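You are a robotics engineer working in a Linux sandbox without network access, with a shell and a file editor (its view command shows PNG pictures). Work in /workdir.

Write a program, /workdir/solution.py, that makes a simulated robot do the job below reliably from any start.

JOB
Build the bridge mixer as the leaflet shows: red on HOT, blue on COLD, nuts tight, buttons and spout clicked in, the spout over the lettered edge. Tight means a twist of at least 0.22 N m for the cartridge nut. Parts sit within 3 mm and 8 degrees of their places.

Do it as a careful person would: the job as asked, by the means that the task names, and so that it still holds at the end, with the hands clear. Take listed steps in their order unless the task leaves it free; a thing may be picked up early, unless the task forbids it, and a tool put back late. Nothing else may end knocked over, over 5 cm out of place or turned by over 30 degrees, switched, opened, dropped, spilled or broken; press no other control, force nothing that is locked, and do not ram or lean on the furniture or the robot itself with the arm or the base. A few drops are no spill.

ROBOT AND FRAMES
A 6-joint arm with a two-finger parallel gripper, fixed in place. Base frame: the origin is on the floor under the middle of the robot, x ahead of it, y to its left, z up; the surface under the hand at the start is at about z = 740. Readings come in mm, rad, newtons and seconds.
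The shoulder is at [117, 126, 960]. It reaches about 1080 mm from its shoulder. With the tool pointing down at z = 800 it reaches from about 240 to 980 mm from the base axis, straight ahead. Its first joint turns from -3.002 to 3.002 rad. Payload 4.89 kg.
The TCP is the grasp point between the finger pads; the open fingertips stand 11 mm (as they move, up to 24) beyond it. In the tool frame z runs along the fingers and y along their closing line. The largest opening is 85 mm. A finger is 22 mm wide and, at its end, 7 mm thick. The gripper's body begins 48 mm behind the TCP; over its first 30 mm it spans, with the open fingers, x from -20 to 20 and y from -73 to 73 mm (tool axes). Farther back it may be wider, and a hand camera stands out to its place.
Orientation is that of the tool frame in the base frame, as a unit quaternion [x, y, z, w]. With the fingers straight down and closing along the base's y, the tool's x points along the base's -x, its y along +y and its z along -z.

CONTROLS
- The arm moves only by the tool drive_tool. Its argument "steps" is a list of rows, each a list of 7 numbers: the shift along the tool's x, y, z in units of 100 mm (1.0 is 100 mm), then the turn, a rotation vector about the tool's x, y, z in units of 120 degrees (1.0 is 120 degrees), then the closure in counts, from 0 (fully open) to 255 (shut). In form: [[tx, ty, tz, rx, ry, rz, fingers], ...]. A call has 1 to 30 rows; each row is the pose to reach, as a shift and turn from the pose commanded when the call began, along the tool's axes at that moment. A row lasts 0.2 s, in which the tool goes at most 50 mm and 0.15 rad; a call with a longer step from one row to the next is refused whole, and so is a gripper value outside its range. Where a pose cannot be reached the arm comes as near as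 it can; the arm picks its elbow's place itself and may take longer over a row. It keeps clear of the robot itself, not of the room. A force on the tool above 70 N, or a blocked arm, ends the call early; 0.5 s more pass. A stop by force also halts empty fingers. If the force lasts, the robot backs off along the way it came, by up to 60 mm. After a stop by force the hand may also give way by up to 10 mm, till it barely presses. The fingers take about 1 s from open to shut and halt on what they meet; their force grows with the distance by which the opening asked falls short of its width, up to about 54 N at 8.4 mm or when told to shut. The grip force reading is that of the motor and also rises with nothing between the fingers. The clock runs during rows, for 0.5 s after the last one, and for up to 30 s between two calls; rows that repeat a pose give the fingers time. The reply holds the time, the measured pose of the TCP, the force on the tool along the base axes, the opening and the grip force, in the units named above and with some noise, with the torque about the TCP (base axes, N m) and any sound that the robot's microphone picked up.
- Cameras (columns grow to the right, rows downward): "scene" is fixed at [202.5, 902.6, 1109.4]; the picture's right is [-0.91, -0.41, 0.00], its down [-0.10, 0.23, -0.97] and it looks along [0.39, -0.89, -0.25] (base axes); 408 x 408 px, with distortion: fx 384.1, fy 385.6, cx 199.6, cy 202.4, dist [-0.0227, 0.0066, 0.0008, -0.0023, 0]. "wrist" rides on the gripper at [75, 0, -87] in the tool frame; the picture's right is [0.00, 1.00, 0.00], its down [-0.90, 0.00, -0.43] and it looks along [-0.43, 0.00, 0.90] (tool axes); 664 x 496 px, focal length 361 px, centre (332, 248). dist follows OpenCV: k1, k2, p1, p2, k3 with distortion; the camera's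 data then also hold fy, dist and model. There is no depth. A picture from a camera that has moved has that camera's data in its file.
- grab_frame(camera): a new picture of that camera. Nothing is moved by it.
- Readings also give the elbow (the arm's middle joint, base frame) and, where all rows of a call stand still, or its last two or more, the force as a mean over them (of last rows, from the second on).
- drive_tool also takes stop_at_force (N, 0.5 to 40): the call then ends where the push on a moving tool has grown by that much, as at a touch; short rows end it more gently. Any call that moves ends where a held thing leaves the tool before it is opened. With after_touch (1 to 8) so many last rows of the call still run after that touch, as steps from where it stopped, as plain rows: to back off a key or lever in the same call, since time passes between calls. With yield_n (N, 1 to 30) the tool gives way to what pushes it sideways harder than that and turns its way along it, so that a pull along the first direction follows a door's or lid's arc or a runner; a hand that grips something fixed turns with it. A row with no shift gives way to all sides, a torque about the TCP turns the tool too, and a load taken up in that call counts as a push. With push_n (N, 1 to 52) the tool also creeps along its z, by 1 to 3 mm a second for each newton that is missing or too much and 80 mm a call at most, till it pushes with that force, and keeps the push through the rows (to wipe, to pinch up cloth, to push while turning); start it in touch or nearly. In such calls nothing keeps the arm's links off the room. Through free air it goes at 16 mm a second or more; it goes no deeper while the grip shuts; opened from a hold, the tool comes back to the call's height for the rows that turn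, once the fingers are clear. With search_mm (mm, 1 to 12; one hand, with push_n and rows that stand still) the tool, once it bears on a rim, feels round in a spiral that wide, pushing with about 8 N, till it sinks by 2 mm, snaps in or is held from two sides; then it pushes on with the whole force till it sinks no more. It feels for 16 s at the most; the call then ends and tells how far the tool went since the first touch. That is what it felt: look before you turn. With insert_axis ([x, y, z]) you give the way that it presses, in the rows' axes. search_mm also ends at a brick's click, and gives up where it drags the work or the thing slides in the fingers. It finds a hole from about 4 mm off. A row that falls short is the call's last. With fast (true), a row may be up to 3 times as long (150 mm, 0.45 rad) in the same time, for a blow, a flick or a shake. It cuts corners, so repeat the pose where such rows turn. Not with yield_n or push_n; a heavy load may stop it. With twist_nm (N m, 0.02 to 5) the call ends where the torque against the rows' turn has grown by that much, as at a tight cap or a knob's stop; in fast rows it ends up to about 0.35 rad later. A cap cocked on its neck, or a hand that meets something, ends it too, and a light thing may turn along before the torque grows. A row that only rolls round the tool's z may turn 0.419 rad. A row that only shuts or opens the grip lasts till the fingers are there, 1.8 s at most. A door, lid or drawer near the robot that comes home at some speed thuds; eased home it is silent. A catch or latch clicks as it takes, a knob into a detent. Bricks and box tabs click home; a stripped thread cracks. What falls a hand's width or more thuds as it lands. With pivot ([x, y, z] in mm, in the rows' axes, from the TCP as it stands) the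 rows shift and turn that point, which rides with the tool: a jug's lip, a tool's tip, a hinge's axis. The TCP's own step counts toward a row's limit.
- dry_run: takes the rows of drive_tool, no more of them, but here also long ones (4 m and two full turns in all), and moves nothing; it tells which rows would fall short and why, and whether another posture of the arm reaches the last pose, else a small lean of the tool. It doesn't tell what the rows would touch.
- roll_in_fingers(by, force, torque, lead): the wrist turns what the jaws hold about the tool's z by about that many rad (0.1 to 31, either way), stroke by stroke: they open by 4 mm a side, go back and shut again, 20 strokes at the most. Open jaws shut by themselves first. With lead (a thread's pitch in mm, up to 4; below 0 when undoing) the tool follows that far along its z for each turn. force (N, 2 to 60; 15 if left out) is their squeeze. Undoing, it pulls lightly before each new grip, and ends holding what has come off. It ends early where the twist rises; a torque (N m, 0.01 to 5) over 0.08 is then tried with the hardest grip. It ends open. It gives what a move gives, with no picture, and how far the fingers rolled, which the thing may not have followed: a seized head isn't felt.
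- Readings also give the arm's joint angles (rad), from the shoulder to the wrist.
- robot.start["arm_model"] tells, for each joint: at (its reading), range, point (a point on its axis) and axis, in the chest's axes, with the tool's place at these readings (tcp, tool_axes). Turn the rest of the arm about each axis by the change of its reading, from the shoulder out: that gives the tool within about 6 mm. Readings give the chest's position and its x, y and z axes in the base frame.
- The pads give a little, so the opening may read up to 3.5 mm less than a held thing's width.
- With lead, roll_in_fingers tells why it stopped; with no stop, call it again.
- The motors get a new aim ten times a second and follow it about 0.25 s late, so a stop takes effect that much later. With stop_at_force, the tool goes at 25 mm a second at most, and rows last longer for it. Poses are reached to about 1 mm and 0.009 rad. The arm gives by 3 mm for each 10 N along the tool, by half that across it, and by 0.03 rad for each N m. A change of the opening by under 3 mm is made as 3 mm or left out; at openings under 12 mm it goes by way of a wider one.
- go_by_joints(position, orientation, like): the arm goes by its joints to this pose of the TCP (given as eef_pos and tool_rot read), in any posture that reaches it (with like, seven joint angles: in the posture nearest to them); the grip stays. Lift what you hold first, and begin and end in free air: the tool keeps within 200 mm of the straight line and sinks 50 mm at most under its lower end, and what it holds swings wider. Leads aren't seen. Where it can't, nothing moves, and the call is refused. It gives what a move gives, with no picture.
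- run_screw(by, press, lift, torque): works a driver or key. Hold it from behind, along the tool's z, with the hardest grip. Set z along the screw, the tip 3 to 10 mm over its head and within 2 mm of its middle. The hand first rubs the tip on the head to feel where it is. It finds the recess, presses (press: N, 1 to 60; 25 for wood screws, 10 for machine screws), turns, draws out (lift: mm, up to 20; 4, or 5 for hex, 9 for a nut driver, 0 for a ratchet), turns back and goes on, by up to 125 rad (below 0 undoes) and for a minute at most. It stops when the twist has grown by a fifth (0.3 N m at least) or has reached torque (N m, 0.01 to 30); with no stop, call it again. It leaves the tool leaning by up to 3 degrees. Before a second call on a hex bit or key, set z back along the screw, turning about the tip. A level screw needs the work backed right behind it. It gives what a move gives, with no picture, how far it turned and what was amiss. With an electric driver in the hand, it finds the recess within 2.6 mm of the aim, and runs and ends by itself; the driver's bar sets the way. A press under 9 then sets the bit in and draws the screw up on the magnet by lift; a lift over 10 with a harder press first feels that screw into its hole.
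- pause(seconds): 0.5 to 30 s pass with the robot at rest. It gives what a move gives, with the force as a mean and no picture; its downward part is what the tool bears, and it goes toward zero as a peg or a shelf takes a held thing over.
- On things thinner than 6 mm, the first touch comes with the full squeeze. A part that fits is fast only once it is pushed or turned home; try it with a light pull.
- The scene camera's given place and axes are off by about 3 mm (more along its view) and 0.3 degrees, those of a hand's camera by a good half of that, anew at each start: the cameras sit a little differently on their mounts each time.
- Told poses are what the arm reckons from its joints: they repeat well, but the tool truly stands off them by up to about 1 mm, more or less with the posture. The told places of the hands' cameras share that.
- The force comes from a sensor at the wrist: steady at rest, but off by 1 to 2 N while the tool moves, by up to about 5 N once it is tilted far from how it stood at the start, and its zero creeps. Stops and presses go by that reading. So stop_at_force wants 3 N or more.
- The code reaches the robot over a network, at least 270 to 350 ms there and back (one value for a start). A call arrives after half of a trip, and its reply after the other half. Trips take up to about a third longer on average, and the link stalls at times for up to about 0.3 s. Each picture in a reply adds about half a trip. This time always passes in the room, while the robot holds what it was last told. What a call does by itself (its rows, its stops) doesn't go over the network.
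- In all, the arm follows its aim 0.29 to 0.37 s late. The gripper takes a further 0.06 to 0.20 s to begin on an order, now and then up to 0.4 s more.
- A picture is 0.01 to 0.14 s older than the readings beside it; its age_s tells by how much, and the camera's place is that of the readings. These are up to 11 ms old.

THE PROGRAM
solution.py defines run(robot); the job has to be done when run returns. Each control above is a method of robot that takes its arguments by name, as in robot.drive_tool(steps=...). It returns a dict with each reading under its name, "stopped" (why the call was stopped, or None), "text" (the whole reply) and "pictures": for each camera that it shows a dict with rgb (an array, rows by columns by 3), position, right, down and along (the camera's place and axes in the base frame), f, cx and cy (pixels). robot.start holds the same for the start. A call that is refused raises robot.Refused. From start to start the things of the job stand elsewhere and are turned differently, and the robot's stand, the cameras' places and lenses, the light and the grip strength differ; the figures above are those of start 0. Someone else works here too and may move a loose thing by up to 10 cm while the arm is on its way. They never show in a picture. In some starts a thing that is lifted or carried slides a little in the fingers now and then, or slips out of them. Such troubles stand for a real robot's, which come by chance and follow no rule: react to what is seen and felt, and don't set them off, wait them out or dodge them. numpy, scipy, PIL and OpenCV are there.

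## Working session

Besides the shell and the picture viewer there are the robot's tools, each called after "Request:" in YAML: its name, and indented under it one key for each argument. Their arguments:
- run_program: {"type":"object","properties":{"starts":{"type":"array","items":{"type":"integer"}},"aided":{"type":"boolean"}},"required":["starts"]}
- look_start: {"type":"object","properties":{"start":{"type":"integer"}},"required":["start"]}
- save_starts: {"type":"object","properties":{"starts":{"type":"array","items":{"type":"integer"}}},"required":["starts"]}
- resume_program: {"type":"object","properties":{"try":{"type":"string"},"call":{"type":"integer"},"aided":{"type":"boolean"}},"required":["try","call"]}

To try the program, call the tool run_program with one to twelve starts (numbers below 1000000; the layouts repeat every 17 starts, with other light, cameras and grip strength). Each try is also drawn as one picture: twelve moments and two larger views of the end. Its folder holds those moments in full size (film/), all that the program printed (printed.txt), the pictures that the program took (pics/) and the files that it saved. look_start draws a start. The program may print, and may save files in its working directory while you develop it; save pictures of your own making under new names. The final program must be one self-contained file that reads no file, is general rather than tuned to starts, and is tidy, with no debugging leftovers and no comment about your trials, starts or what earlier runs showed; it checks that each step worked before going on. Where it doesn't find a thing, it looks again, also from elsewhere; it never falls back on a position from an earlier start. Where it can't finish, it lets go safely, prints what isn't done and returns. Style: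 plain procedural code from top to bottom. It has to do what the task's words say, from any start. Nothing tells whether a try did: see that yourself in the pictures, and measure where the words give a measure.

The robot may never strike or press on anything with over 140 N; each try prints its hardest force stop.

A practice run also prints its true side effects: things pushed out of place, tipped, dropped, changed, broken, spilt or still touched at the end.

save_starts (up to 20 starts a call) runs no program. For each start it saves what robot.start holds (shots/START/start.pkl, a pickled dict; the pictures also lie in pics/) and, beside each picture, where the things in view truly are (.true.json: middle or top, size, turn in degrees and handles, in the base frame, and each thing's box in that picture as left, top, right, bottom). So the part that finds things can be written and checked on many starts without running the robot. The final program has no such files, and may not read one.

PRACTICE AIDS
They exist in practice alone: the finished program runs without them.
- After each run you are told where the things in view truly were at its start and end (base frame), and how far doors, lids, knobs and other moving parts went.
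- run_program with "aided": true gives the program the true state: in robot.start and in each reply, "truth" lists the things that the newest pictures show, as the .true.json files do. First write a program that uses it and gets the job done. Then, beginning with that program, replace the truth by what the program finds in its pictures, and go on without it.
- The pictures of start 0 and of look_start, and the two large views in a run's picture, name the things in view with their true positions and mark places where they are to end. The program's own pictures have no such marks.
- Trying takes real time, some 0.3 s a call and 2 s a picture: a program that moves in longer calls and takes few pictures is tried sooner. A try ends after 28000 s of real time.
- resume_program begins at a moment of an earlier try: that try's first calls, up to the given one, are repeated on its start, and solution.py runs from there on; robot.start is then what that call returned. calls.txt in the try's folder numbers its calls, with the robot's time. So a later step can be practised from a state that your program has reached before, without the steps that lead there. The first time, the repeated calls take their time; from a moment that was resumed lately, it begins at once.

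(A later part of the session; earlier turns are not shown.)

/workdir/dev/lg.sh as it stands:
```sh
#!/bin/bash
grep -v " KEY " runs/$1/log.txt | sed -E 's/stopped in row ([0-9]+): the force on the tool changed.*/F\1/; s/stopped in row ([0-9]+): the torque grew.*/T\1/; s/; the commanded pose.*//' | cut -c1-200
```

Request:
run_program:
  starts: [18,19,21,26,29,30,31,32,33,25,28,22]
  aided: true

```text
start 18: the program ran to its end; ended at 828 s after 383 calls; force stops 0; side effects: none; picture: runs/016_start18/film.png
truly, at the start (base frame, mm): red cartridge middle [618.0, -317.0, 775.0], turned 173.0 degrees; tap shroud middle [636.0, 415.0, 757.0], turned -126.0 degrees; cross handle middle [740.0, 385.0, 757.0], turned -164.0 degrees; blue cartridge middle [749.0, 159.0, 787.0], turned 155.0 degrees; tap shroud middle [849.0, -14.0, 769.0], turned -111.0 degrees; cross handle middle [799.0, -319.0, 752.0], turned 35.0 degrees; flow limiter middle [660.0, -219.0, 760.0], turned 110.0 degrees; spout ring middle [852.0, 394.0, 748.0], turned -168.0 degrees; lift rod middle [835.0, -165.0, 793.0], turned -90.0 degrees; cartridge nut middle [537.0, 267.0, 755.0], turned -24.0 degrees; red button middle [784.0, -39.0, 758.0], turned -92.0 degrees; cartridge nut middle [539.0, -209.0, 755.0], turned 107.0 degrees; blue button middle [723.0, 223.0, 758.0], turned -34.0 degrees; swan-neck spout middle [838.0, 286.0, 819.0], turned 0.0 degrees
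truly, at the end (base frame, mm): tap shroud middle [659.0, -43.0, 827.0], turned 141.0 degrees; cross handle middle [660.0, 113.0, 855.0], turned -180.0 degrees; tap shroud middle [660.0, 114.0, 827.0], turned -103.0 degrees; cross handle middle [660.0, -42.0, 855.0], turned 0.0 degrees; spout ring middle [660.0, 35.0, 818.0], turned -140.0 degrees; lift rod middle [694.0, 36.0, 815.0], turned -99.0 degrees; red button middle [660.0, 113.0, 871.0], turned -92.0 degrees; blue button middle [660.0, -43.0, 871.0], turned -36.0 degrees; swan-neck spout middle [623.0, 35.0, 870.0], turned -90.0 degrees; mixer base middle [660.0, 35.0, 789.0], turned -90.0 degrees; mixer board middle [710.0, 35.0, 758.0], turned -90.0 degrees; mixer leaflet middle [993.0, 35.0, 873.0], turned -88.0 degrees
nut: it did not come up
shroud: it has been moved
The mixer is built.

start 19: the program ran to its end; ended at 801 s after 353 calls; force stops 0; side effects: none; picture: runs/016_start19/film.png
truly, at the start (base frame, mm): red cartridge middle [556.0, -80.0, 787.0], turned 149.0 degrees; tap shroud middle [571.0, 498.0, 763.0], turned -21.0 degrees; cross handle middle [705.0, 508.0, 749.0], turned -125.0 degrees; blue cartridge middle [744.0, 120.0, 787.0], turned 103.0 degrees; tap shroud middle [830.0, 72.0, 769.0], turned -13.0 degrees; cross handle middle [831.0, -124.0, 761.0], turned 154.0 degrees; flow limiter middle [772.0, -196.0, 760.0], turned -91.0 degrees; spout ring middle [762.0, 384.0, 760.0], turned -107.0 degrees; lift rod middle [835.0, -65.0, 793.0], turned -90.0 degrees; cartridge nut middle [559.0, 359.0, 760.0], turned 95.0 degrees; red button middle [801.0, -21.0, 758.0], turned 40.0 degrees; cartridge nut middle [526.0, 11.0, 748.0], turned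 -63.0 degrees; blue button middle [826.0, 306.0, 758.0], turned 71.0 degrees; swan-neck spout middle [829.0, 517.0, 757.0], turned 67.0 degrees; mixer base middle [660.0, 135.0, 789.0], turned -90.0 degrees
truly, at the end (base frame, mm): tap shroud middle [660.0, 58.0, 827.0], turned 61.0 degrees; cross handle middle [660.0, 213.0, 855.0], turned 180.0 degrees; tap shroud middle [660.0, 214.0, 827.0], turned -8.0 degrees; cross handle middle [660.0, 57.0, 855.0], turned 90.0 degrees; spout ring middle [660.0, 135.0, 818.0], turned -82.0 degrees; lift rod middle [694.0, 135.0, 815.0], turned -94.0 degrees; red button middle [660.0, 213.0, 871.0], turned 55.0 degrees; blue button middle [660.0, 57.0, 871.0], turned 66.0 degrees; swan-neck spout middle [624.0, 135.0, 870.0], turned -90.0 degrees; mixer base middle [660.0, 135.0, 789.0], turned -90.0 degrees; mixer board middle [710.0, 135.0, 758.0], turned -90.0 degrees; mixer leaflet middle [985.0, 126.0, 873.0], turned -90.0 degrees
The mixer is built.

start 21: the program ran to its end; ended at 827 s after 382 calls; force stops 0; side effects: none; picture: runs/016_start21/film.png
truly, at the start (base frame, mm): red cartridge middle [627.0, -178.0, 787.0], turned -100.0 degrees; tap shroud middle [581.0, 252.0, 769.0], turned -80.0 degrees; cross handle middle [684.0, 357.0, 749.0], turned 3.0 degrees; blue cartridge middle [781.0, -19.0, 787.0], turned 129.0 degrees; tap shroud middle [758.0, -221.0, 769.0], turned -167.0 degrees; cross handle middle [800.0, -369.0, 752.0], turned 36.0 degrees; flow limiter middle [708.0, -281.0, 760.0], turned -166.0 degrees; spout ring middle [747.0, 334.0, 756.0], turned 73.0 degrees; lift rod middle [835.0, -215.0, 793.0], turned -90.0 degrees; cartridge nut middle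 [537.0, 150.0, 755.0], turned 89.0 degrees; red button middle [838.0, 105.0, 758.0], turned 0.0 degrees; cartridge nut middle [512.0, -221.0, 748.0], turned -67.0 degrees; blue button middle [751.0, 148.0, 758.0], turned -105.0 degrees; swan-neck spout middle [828.0, 349.0, 760.0], turned 100.0 degrees; mixer base middle [660.0, -15.0, 789.0], turned -90.0 degrees; mixer board middle [710.0, -15.0, 758.0], turned -90.0 degrees
truly, at the end (base frame, mm): tap shroud middle [660.0, 63.0, 827.0], turned -95.0 degrees; cross handle middle [660.0, 64.0, 855.0], turned 0.0 degrees; tap shroud middle [660.0, -92.0, 827.0], turned -127.0 degrees; cross handle middle [661.0, -93.0, 855.0], turned 180.0 degrees; spout ring middle [661.0, -14.0, 818.0], turned 107.0 degrees; lift rod middle [694.0, -14.0, 815.0], turned -92.0 degrees; red button middle [660.0, 63.0, 871.0], turned 3.0 degrees; blue button middle [660.0, -93.0, 871.0], turned -110.0 degrees; swan-neck spout middle [624.0, -18.0, 870.0], turned -86.0 degrees; mixer base middle [660.0, -15.0, 789.0], turned -90.0 degrees; mixer board middle [710.0, -15.0, 758.0], turned -90.0 degrees; mixer leaflet middle [995.0, -7.0, 873.0], turned -91.0 degrees
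blue button: the grasp missed
The mixer is built.

start 26: the program ran to its end; ended at 829 s after 370 calls; force stops 0; side effects: none; picture: runs/016_start26/film.png
truly, at the start (base frame, mm): red cartridge middle [670.0, -296.0, 787.0], turned 151.0 degrees; tap shroud middle [693.0, 364.0, 769.0], turned 84.0 degrees; cross handle middle [771.0, 365.0, 761.0], turned -74.0 degrees; blue cartridge middle [885.0, -16.0, 787.0], turned -127.0 degrees; tap shroud middle [932.0, 126.0, 769.0], turned 62.0 degrees; cross handle middle [785.0, -255.0, 761.0], turned -60.0 degrees; flow limiter middle [908.0, -241.0, 760.0], turned -176.0 degrees; spout ring middle [848.0, 406.0, 748.0], turned 111.0 degrees; lift rod middle [935.0, -165.0, 793.0], turned -90.0 degrees; cartridge nut middle [617.0, 184.0, 748.0], turned -101.0 degrees; red button middle [920.0, 39.0, 758.0], turned 100.0 degrees; cartridge nut middle [636.0, -157.0, 755.0], turned 168.0 degrees; blue button middle [826.0, 247.0, 758.0], turned 35.0 degrees; swan-neck spout middle [1014.0, 311.0, 759.0], turned 134.0 degrees; mixer base middle [760.0, 35.0, 789.0], turned -90.0 degrees
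truly, at the end (base frame, mm): tap shroud middle [760.0, -44.0, 827.0], turned 74.0 degrees; cross handle middle [761.0, 113.0, 855.0], turned -90.0 degrees; tap shroud middle [760.0, 113.0, 827.0], turned 56.0 degrees; cross handle middle [760.0, -43.0, 855.0], turned -90.0 degrees; spout ring middle [760.0, 35.0, 818.0], turned 143.0 degrees; lift rod middle [794.0, 35.0, 815.0], turned -96.0 degrees; red button middle [760.0, 113.0, 871.0], turned 99.0 degrees; blue button middle [760.0, -43.0, 871.0], turned 35.0 degrees; swan-neck spout middle [724.0, 36.0, 870.0], turned -91.0 degrees; mixer base middle [760.0, 35.0, 789.0], turned -90.0 degrees; mixer board middle [810.0, 35.0, 758.0], turned -90.0 degrees; mixer leaflet middle [1085.0, 35.0, 873.0], turned -90.0 degrees
The mixer is built.

start 29: the program ran to its end; ended at 1048 s after 456 calls; force stops 0; side effects: none; picture: runs/016_start29/film.png
truly, at the start (base frame, mm): red cartridge middle [667.0, -86.0, 787.0], turned 45.0 degrees; tap shroud middle [632.0, 455.0, 763.0], turned -49.0 degrees; cross handle middle [787.0, 466.0, 761.0], turned -23.0 degrees; blue cartridge middle [885.0, 122.0, 787.0], turned 174.0 degrees; tap shroud middle [935.0, 53.0, 769.0], turned 45.0 degrees; cross handle middle [942.0, -212.0, 758.0], turned 170.0 degrees; flow limiter middle [844.0, -120.0, 760.0], turned -172.0 degrees; spout ring middle [843.0, 365.0, 760.0], turned 38.0 degrees; lift rod middle [935.0, -65.0, 793.0], turned -90.0 degrees; cartridge nut middle [619.0, 341.0, 748.0], turned -83.0 degrees; red button middle [824.0, -54.0, 758.0], turned 33.0 degrees; cartridge nut middle [729.0, -100.0, 760.0], turned -72.0 degrees; blue button middle [922.0, 262.0, 758.0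], turned -178.0 degrees; swan-neck spout middle [962.0, 476.0, 758.0], turned 59.0 degrees; mixer base middle [760.0, 135.0, 789.0], turned -90.0 degrees; mixer board middle [810.0, 135.0, 758.0], turned -90.0 degrees
truly, at the end (base frame, mm): tap shroud middle [760.0, 57.0, 827.0], turned -53.0 degrees; cross handle middle [760.0, 213.0, 855.0], turned -89.0 degrees; tap shroud middle [760.0, 214.0, 827.0], turned 43.0 degrees; cross handle middle [761.0, 57.0, 855.0], turned 180.0 degrees; spout ring middle [760.0, 136.0, 818.0], turned 72.0 degrees; lift rod middle [794.0, 135.0, 815.0], turned -105.0 degrees; red button middle [760.0, 213.0, 871.0], turned 27.0 degrees; blue button middle [760.0, 57.0, 871.0], turned 174.0 degrees; swan-neck spout middle [724.0, 136.0, 870.0], turned -91.0 degrees; mixer base middle [760.0, 135.0, 789.0], turned -90.0 degrees; mixer board middle [810.0, 135.0, 758.0], turned -90.0 degrees; mixer leaflet middle [1090.0, 158.0, 873.0], turned -89.0 degrees
nut: the grasp missed
nut: stopped in row 8: the held thing left the tool; the commanded pose is now the measured one
handle: it did not come up
spout: stopped in row 27: the held thing left the tool; the commanded pose is now the measured one
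spout: stopped in row 1: the held thing left the tool; the commanded pose is now the measured one
The mixer is built.

start 30: the program ran to its end; ended at 827 s after 361 calls; force stops 0; side effects: none; picture: runs/016_start30/film.png
truly, at the start (base frame, mm): red cartridge middle [551.0, -251.0, 775.0], turned 94.0 degrees; tap shroud middle [637.0, 388.0, 764.0], turned -170.0 degrees; cross handle middle [801.0, 351.0, 761.0], turned 13.0 degrees; blue cartridge middle [894.0, 130.0, 787.0], turned 79.0 degrees; tap shroud middle [863.0, -82.0, 769.0], turned -19.0 degrees; cross handle middle [738.0, -233.0, 761.0], turned 180.0 degrees; flow limiter middle [791.0, -224.0, 760.0], turned 82.0 degrees; spout ring middle [823.0, 274.0, 760.0], turned -59.0 degrees; lift rod middle [885.0, -165.0, 793.0], turned -90.0 degrees; cartridge nut middle [618.0, 165.0, 760.0], turned 69.0 degrees; red button middle [801.0, -108.0, 758.0], turned -162.0 degrees; cartridge nut middle [623.0, -293.0, 760.0], turned 79.0 degrees; blue button middle [901.0, 63.0, 758.0], turned 174.0 degrees; swan-neck spout middle [935.0, 379.0, 757.0], turned 11.0 degrees; mixer base middle [710.0, 35.0, 789.0], turned -90.0 degrees; mixer board middle [760.0, 35.0, 758.0], turned -90.0 degrees
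truly, at the end (base frame, mm): tap shroud middle [710.0, -43.0, 827.0], turned -79.0 degrees; cross handle middle [710.0, 113.0, 855.0], turned 0.0 degrees; tap shroud middle [710.0, 113.0, 827.0], turned -1.0 degrees; cross handle middle [711.0, -43.0, 855.0], turned 90.0 degrees; spout ring middle [711.0, 35.0, 818.0], turned -112.0 degrees; lift rod middle [744.0, 35.0, 815.0], turned -101.0 degrees; red button middle [710.0, 113.0, 871.0], turned -164.0 degrees; blue button middle [710.0, -43.0, 871.0], turned 166.0 degrees; swan-neck spout middle [674.0, 35.0, 870.0], turned -90.0 degrees; mixer base middle [710.0, 35.0, 789.0], turned -90.0 degrees; mixer board middle [760.0, 35.0, 758.0], turned -90.0 degrees; mixer leaflet middle [1040.0, 51.0, 873.0], turned -88.0 degrees
The mixer is built.

start 31: the program ran to its end; ended at 880 s after 402 calls; force stops 0; side effects: none; picture: runs/016_start31/film.png
truly, at the start (base frame, mm): red cartridge middle [518.0, -102.0, 775.0], turned 162.0 degrees; tap shroud middle [600.0, 415.0, 757.0], turned -11.0 degrees; cross handle middle [706.0, 322.0, 761.0], turned 179.0 degrees; blue cartridge middle [842.0, 186.0, 787.0], turned 23.0 degrees; tap shroud middle [777.0, 99.0, 769.0], turned 158.0 degrees; cross handle middle [879.0, -284.0, 757.0], turned 167.0 degrees; flow limiter middle [896.0, -194.0, 748.0], turned 98.0 degrees; spout ring middle [830.0, 387.0, 755.0], turned 51.0 degrees; lift rod middle [835.0, -165.0, 793.0], turned -90.0 degrees; cartridge nut middle [539.0, 220.0, 755.0], turned -105.0 degrees; red button middle [808.0, -105.0, 758.0], turned 20.0 degrees; cartridge nut middle [513.0, -261.0, 748.0], turned 59.0 degrees; blue button middle [767.0, 203.0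, 758.0], turned -143.0 degrees; swan-neck spout middle [731.0, 410.0, 759.0], turned 90.0 degrees; mixer base middle [660.0, 35.0, 789.0], turned -90.0 degrees; mixer board middle [710.0, 35.0, 758.0], turned -90.0 degrees
truly, at the end (base frame, mm): tap shroud middle [660.0, -42.0, 827.0], turned -94.0 degrees; cross handle middle [660.0, 114.0, 855.0], turned 180.0 degrees; tap shroud middle [659.0, 113.0, 827.0], turned 157.0 degrees; cross handle middle [660.0, -42.0, 855.0], turned 180.0 degrees; spout ring middle [659.0, 35.0, 818.0], turned -32.0 degrees; lift rod middle [694.0, 34.0, 816.0], turned -88.0 degrees; red button middle [660.0, 113.0, 871.0], turned 66.0 degrees; blue button middle [660.0, -43.0, 871.0], turned -136.0 degrees; swan-neck spout middle [623.0, 35.0, 870.0], turned -90.0 degrees; mixer base middle [660.0, 35.0, 789.0], turned -90.0 degrees; mixer board middle [710.0, 35.0, 758.0], turned -90.0 degrees; mixer leaflet middle [992.0, 53.0, 873.0], turned -89.0 degrees
nut: the grasp missed
The mixer is built.

start 32: the program ran to its end; ended at 846 s after 362 calls; force stops 0; side effects: none; picture: runs/016_start32/film.png
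truly, at the start (base frame, mm): red cartridge middle [623.0, -192.0, 787.0], turned 129.0 degrees; tap shroud middle [606.0, 378.0, 769.0], turned -169.0 degrees; cross handle middle [783.0, 362.0, 761.0], turned 76.0 degrees; blue cartridge middle [816.0, 200.0, 787.0], turned -23.0 degrees; tap shroud middle [851.0, -27.0, 769.0], turned -90.0 degrees; cross handle middle [883.0, -225.0, 761.0], turned -55.0 degrees; flow limiter middle [722.0, -148.0, 760.0], turned -4.0 degrees; spout ring middle [787.0, 444.0, 748.0], turned 159.0 degrees; lift rod middle [885.0, -115.0, 793.0], turned -90.0 degrees; cartridge nut middle [575.0, 268.0, 748.0], turned 123.0 degrees; red button middle [900.0, -79.0, 758.0], turned 91.0 degrees; cartridge nut middle [615.0, -263.0, 757.0], turned 67.0 degrees; blue button middle [850.0, 309.0, 758.0], turned -114.0 degrees; swan-neck spout middle [902.0, 444.0, 756.0], turned 61.0 degrees; mixer base middle [710.0, 85.0, 789.0], turned -90.0 degrees; mixer board middle [760.0, 85.0, 758.0], turned -90.0 degrees
truly, at the end (base frame, mm): tap shroud middle [709.0, 7.0, 827.0], turned 135.0 degrees; cross handle middle [710.0, 163.0, 855.0], turned 0.0 degrees; tap shroud middle [709.0, 163.0, 827.0], turned -69.0 degrees; cross handle middle [710.0, 7.0, 855.0], turned -90.0 degrees; spout ring middle [711.0, 85.0, 818.0], turned -158.0 degrees; lift rod middle [743.0, 85.0, 815.0], turned -10.0 degrees; red button middle [710.0, 163.0, 871.0], turned 85.0 degrees; blue button middle [710.0, 7.0, 871.0], turned -110.0 degrees; swan-neck spout middle [673.0, 84.0, 870.0], turned -89.0 degrees; mixer base middle [710.0, 85.0, 789.0], turned -90.0 degrees; mixer board middle [760.0, 85.0, 758.0], turned -90.0 degrees; mixer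 leaflet middle [1039.0, 85.0, 873.0], turned -89.0 degrees
The mixer is built.

start 33: the program ran to its end; ended at 1085 s after 461 calls; force stops 0; side effects: none; picture: runs/016_start33/film.png
truly, at the start (base frame, mm): red cartridge middle [656.0, -90.0, 787.0], turned 145.0 degrees; tap shroud middle [687.0, 368.0, 769.0], turned 6.0 degrees; cross handle middle [770.0, 390.0, 753.0], turned 96.0 degrees; blue cartridge middle [856.0, 223.0, 787.0], turned 12.0 degrees; tap shroud middle [873.0, -106.0, 769.0], turned -17.0 degrees; cross handle middle [843.0, -320.0, 752.0], turned 23.0 degrees; flow limiter middle [961.0, -295.0, 760.0], turned 12.0 degrees; spout ring middle [880.0, 404.0, 748.0], turned 130.0 degrees; lift rod middle [935.0, -165.0, 793.0], turned -90.0 degrees; cartridge nut middle [630.0, 167.0, 748.0], turned 116.0 degrees; red button middle [857.0, 109.0, 758.0], turned 28.0 degrees; cartridge nut middle [676.0, -302.0, 760.0], turned -45.0 degrees; blue button middle [936.0, 67.0, 758.0], turned -151.0 degrees; swan-neck spout middle [961.0, 318.0, 762.0], turned 72.0 degrees
truly, at the end (base frame, mm): tap shroud middle [760.0, -43.0, 827.0], turned -168.0 degrees; cross handle middle [760.0, 113.0, 855.0], turned 179.0 degrees; tap shroud middle [761.0, 113.0, 827.0], turned 50.0 degrees; cross handle middle [760.0, -42.0, 855.0], turned 90.0 degrees; spout ring middle [760.0, 36.0, 818.0], turned 130.0 degrees; lift rod middle [794.0, 35.0, 815.0], turned -90.0 degrees; red button middle [760.0, 113.0, 871.0], turned 18.0 degrees; blue button middle [760.0, -43.0, 871.0], turned -157.0 degrees; swan-neck spout middle [724.0, 38.0, 870.0], turned -94.0 degrees; mixer base middle [760.0, 35.0, 789.0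], turned -90.0 degrees; mixer board middle [810.0, 35.0, 758.0], turned -90.0 degrees; mixer leaflet middle [1085.0, 35.0, 873.0], turned -90.0 degrees
nut: it has been moved
shroud: stopped in row 6: the held thing left the tool; the commanded pose is now the measured one
handle: stopped in row 20: the held thing left the tool; the commanded pose is now the measured one
handle: it did not come up
The mixer is built.

start 25: the program ran to its end; ended at 853 s after 372 calls; force stops 0; side effects: none; picture: runs/016_start25/film.png
truly, at the start (base frame, mm): red cartridge middle [626.0, -83.0, 787.0], turned -84.0 degrees; tap shroud middle [589.0, 409.0, 764.0], turned -83.0 degrees; cross handle middle [723.0, 397.0, 761.0], turned -160.0 degrees; blue cartridge middle [879.0, 199.0, 787.0], turned 60.0 degrees; tap shroud middle [815.0, 70.0, 769.0], turned 97.0 degrees; cross handle middle [780.0, -208.0, 761.0], turned 176.0 degrees; flow limiter middle [908.0, -198.0, 760.0], turned -174.0 degrees; spout ring middle [835.0, 387.0, 760.0], turned -99.0 degrees; lift rod middle [885.0, -115.0, 793.0], turned -90.0 degrees; cartridge nut middle [563.0, 244.0, 748.0], turned 131.0 degrees; red button middle [804.0, 175.0, 758.0], turned 118.0 degrees; cartridge nut middle [589.0, -149.0, 755.0], turned -120.0 degrees; blue button middle [844.0, 17.0, 758.0], turned 137.0 degrees; swan-neck spout middle [903.0, 440.0, 758.0], turned -132.0 degrees
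truly, at the end (base frame, mm): tap shroud middle [710.0, 6.0, 827.0], turned -74.0 degrees; cross handle middle [710.0, 163.0, 855.0], turned 179.0 degrees; tap shroud middle [709.0, 163.0, 827.0], turned 84.0 degrees; cross handle middle [710.0, 7.0, 855.0], turned 90.0 degrees; spout ring middle [709.0, 85.0, 818.0], turned -60.0 degrees; lift rod middle [744.0, 85.0, 815.0], turned -106.0 degrees; red button middle [710.0, 163.0, 871.0], turned 118.0 degrees; blue button middle [710.0, 7.0, 871.0], turned 140.0 degrees; swan-neck spout middle [673.0, 86.0, 870.0], turned -91.0 degrees; mixer base middle [710.0, 85.0, 789.0], turned -90.0 degrees; mixer board middle [760.0, 85.0, 758.0], turned -90.0 degrees; mixer leaflet middle [1045.0, 106.0, 873.0], turned -90.0 degrees
shroud: it has been moved
The mixer is built.

start 28: the program ran to its end; ended at 1009 s after 443 calls; force stops 0; side effects: none; picture: runs/016_start28/film.png
truly, at the start (base frame, mm): red cartridge middle [688.0, -356.0, 775.0], turned -55.0 degrees; tap shroud middle [675.0, 323.0, 762.0], turned -144.0 degrees; cross handle middle [909.0, 260.0, 761.0], turned 163.0 degrees; blue cartridge middle [914.0, 124.0, 787.0], turned -55.0 degrees; tap shroud middle [985.0, -142.0, 769.0], turned 51.0 degrees; cross handle middle [837.0, -369.0, 753.0], turned 103.0 degrees; flow limiter middle [896.0, -368.0, 748.0], turned -4.0 degrees; spout ring middle [954.0, 334.0, 756.0], turned 95.0 degrees; lift rod middle [985.0, -215.0, 793.0], turned -90.0 degrees; cartridge nut middle [657.0, -91.0, 748.0], turned 70.0 degrees; cartridge nut middle [659.0, -281.0, 748.0], turned -164.0 degrees; blue button middle [946.0, 41.0, 758.0], turned -45.0 degrees; swan-neck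 spout middle [1050.0, 308.0, 754.0], turned 134.0 degrees; mixer base middle [810.0, -15.0, 789.0], turned -90.0 degrees; mixer board middle [860.0, -15.0, 758.0], turned -90.0 degrees
truly, at the end (base frame, mm): tap shroud middle [811.0, -93.0, 827.0], turned -150.0 degrees; cross handle middle [810.0, 63.0, 855.0], turned 90.0 degrees; tap shroud middle [809.0, 64.0, 827.0], turned 71.0 degrees; cross handle middle [810.0, -93.0, 855.0], turned 90.0 degrees; spout ring middle [810.0, -15.0, 818.0], turned -30.0 degrees; lift rod middle [844.0, -15.0, 815.0], turned -90.0 degrees; red button middle [810.0, 63.0, 871.0], turned 104.0 degrees; blue button middle [810.0, -93.0, 871.0], turned -46.0 degrees; swan-neck spout middle [774.0, -14.0, 870.0], turned -91.0 degrees; mixer base middle [810.0, -15.0, 789.0], turned -90.0 degrees; mixer board middle [860.0, -15.0, 758.0], turned -90.0 degrees; mixer leaflet middle [1144.0, -18.0, 873.0], turned -92.0 degrees
limiter: stopped in row 8: the held thing left the tool; the commanded pose is now the measured one
spout: stopped in row 5: the held thing left the tool; the commanded pose is now the measured one
The mixer is built.

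start 22: the program crashed; ended at 910 s after 413 calls; force stops 0; side effects: none; picture: runs/016_start22/film.png
truly, at the start (base frame, mm): red cartridge middle [596.0, -242.0, 753.0], turned -88.0 degrees; tap shroud middle [672.0, 350.0, 769.0], turned -166.0 degrees; cross handle middle [775.0, 448.0, 749.0], turned 135.0 degrees; blue cartridge middle [942.0, 242.0, 787.0], turned -40.0 degrees; tap shroud middle [785.0, -86.0, 769.0], turned 84.0 degrees; cross handle middle [896.0, -265.0, 757.0], turned -111.0 degrees; flow limiter middle [846.0, -183.0, 760.0], turned -18.0 degrees; spout ring middle [856.0, 391.0, 760.0], turned 87.0 degrees; lift rod middle [935.0, -115.0, 793.0], turned -90.0 degrees; cartridge nut middle [597.0, 202.0, 748.0], turned -106.0 degrees; red button middle [904.0, 124.0, 758.0], turned 136.0 degrees; cartridge nut middle [734.0, -268.0, 755.0], turned -149.0 degrees; blue button middle [932.0, 199.0, 758.0], turned 6.0 degrees; swan-neck spout middle [938.0, 336.0, 819.0], turned 0.0 degrees; mixer base middle [760.0, 85.0, 789.0], turned -90.0 degrees; mixer board middle [810.0, 85.0, 758.0], turned -90.0 degrees
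truly, at the end (base frame, mm): tap shroud middle [778.0, 158.0, 827.0], turned 174.0 degrees; cross handle middle [778.0, 157.0, 855.0], turned 80.0 degrees; tap shroud middle [769.0, 1.0, 827.0], turned -177.0 degrees; cross handle middle [769.0, 1.0, 855.0], turned 177.0 degrees; flow limiter middle [773.0, 79.0, 792.0], turned -22.0 degrees; spout ring middle [774.0, 79.0, 818.0], turned 8.0 degrees; lift rod middle [807.0, 77.0, 815.0], turned -95.0 degrees; red button middle [778.0, 157.0, 871.0], turned 131.0 degrees; blue button middle [768.0, 1.0, 871.0], turned 0.0 degrees; swan-neck spout middle [724.0, 81.0, 801.0], turned 3.0 degrees; mixer base middle [773.0, 79.0, 789.0], turned -94.0 degrees; mixer board middle [830.0, 76.0, 758.0], turned -93.0 degrees; mixer leaflet middle [1093.0, 87.0, 873.0], turned -93.0 degrees
blue cartridge: it did not come up
nut: stopped in row 9: the held thing left the tool; the commanded pose is now the measured one
spout: stopped in row 5: the held thing left the tool; the commanded pose is now the measured one
spout: there is no clear way
Traceback (most recent call last):
  File "solution.py", line 1698, in run
    while scene.fixed and left and do_step(left[0][0], scene.base @ pose(left[0][1])):
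                                   ~~~~~~~^^^^^^^^^^^^^^^^^^^^^^^^^^^^^^^^^^^^^^^^^^^
  File "solution.py", line 1664, in do_step
    item, views = locate(name, socket, attempt)
                  ~~~~~~^^^^^^^^^^^^^^^^^^^^^^^
  File "solution.py", line 1317, in locate
    survey(round_)
    ~~~~~~^^^^^^^^
  File "solution.py", line 1773, in survey
    _survey(round_)
    ~~~~~~~^^^^^^^^
  File "solution.py", line 1233, in survey
    fit_leaflet(views[-2 * len(ys):], grid((-8, -3, 3), np.arange(-12, 13, 3), (0,)), (4, 3, 2))
    ~~~~~~~~~~~^^^^^^^^^^^^^^^^^^^^^^^^^^^^^^^^^^^^^^^^^^^^^^^^^^^^^^^^^^^^^^^^^^^^^^^^^^^^^^^^^
  File "solution.py", line 1202, in fit_leaflet
    fits = [refine(stand_.model, stand_.where @ pose(shift), views, reaches, (9, 9, 0.01, *LEVEL, 0.1)) for shift in shifts]
            ~~~~~~^^^^^^^^^^^^^^^^^^^^^^^^^^^^^^^^^^^^^^^^^^^^^^^^^^^^^^^^^^^^^^^^^^^^^^^^^^^^^^^^^^^^^
  File "solution.py", line 463, in refine
    points, slopes, offsets, weights = map(np.concatenate, zip(*(edge_equations(model, where, v, reach) for v in views)))
    ^^^^^^^^^^^^^^^^^^^^^^^^^^^^^^^^
ValueError: not enough values to unpack (expected 4, got 0)
```

```bash
cd /workdir; bash dev/lg.sh 016_start22 | grep -v -E "stroke|above" | awk '/done ring/{f=1} f' | cut -c1-190; tail -14 runs/016_start22/calls.txt
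```

```text
 761 p103 ===== done ring
 768 p105 inspect lift rod 0.38 0.38 0.38 moved (-1.0 -0.2 0.2) ERR(0.1 0.4 0.3) tilt 0/0
 768 p105 grasp direct w13 p0 l0 o16 (935.1 -114.6 793.3)
 773 p106 near lift rod 0.24 0.35 moved (0.0 0.0 0.0) ERR(0.1 0.4 0.3) tilt 0/0
 776 p106 in (0.5 0.4 -0.0) None
 778 p106 width 14.00 13.80
 783 p107 hold w14.0 q0.31 ERR(0.4 0.5 -0.2) tilt 0/0 firm (0.0 -0.1 0.0)(0.0 -0.2 -0.0) q0.34 slid (-0.3 -0.1 -0.3)(0.0 -1.1 0.0) q0.41 
 783 p107 base shift (-0.0 0.0 -0.0) 0.64
 790 p107 lowered 0.41 (-0.7 0.1) (0.7 -0.2 1.0) F1
 793 p108 sits lift rod 0.22 (0.0 -0.1 2.0) 0.39 0.00 moved (0.4 0.0 1.6) ERR(-1.2 -0.6 1.0) tilt 0/2
 793 p108 ===== done lift rod
 800 p110 inspect spout 0.56 0.57 0.57 moved (0.4 -0.0 0.1) ERR(0.1 0.5 -1.7) tilt 3/3
 800 p110 grasp direct w17 p37 l35 o16 (938.1 336.5 817.3)
 812 p111 near spout 0.43 0.55 moved (-0.3 -0.1 0.3) ERR(-0.2 0.4 -1.3) tilt 2/3
 816 p111 in (0.6 0.5 -0.5) None
 818 p111 width 18.00 17.70
 822 p111 STOP stopped in row 5: the held thing left the tool
 822 p111 TROUBLE stopped in row 5: the held thing left the tool
 838 p116 stock missing [] real 2067
 863 p118 inspect spout 0.51 0.51 0.51 moved (0.3 -0.0 -0.3) ERR(0.6 0.2 -1.7) tilt 2/3
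 863 p118 grasp direct w17 p45 l43 o16 (972.6 319.2 817.3)
 875 p119 near spout 0.56 0.50 moved (-0.1 -0.0 0.3) ERR(0.5 0.2 -1.4) tilt 2/3
 878 p119 in (-0.3 0.1 -0.1) None
 880 p119 width 18.00 17.70
 888 p120 hold w17.5 q0.08 ERR(-1.8 -10.7 4.8) tilt 0/44 firm (-0.0 -0.0 -0.0)(0.0 -0.1 0.2) q0.09 slid (8.0 1.1 0.2)(-8.4 -33.7 -0.0) q0.19 SLID
 888 p120 base shift (-0.2 -0.0 0.0) 0.09
 895 p121 hold w17.5 q0.16 ERR(1.7 -4.3 -3.9) tilt 0/78 firm (0.0 -0.0 0.0)(-0.0 -0.3 0.2) q0.15 slid (0.6 -0.0 0.2)(0.0 -1.2 0.5) q0.16 
 895 p121 base shift (0.4 0.0 0.0) 0.12
 903 p121 lowered -8.20 (1.8 -0.9) (2.1 -2.3 0.6) None
 904 p121 pushed -22.49 (-0.7 0.3 -0.2) False None
 910 p121 TROUBLE there is no clear way
400 880.4 s drive_tool
401 882.7 s drive_tool
402 888.9 s drive_tool
403 889.2 s grab_frame
404 895.1 s drive_tool
405 895.4 s grab_frame
406 899.8 s drive_tool
407 900.9 s drive_tool
408 903.3 s drive_tool
409 904.8 s drive_tool
410 905.9 s drive_tool
411 907.2 s drive_tool
412 908.7 s drive_tool
413 910.0 s drive_tool
```

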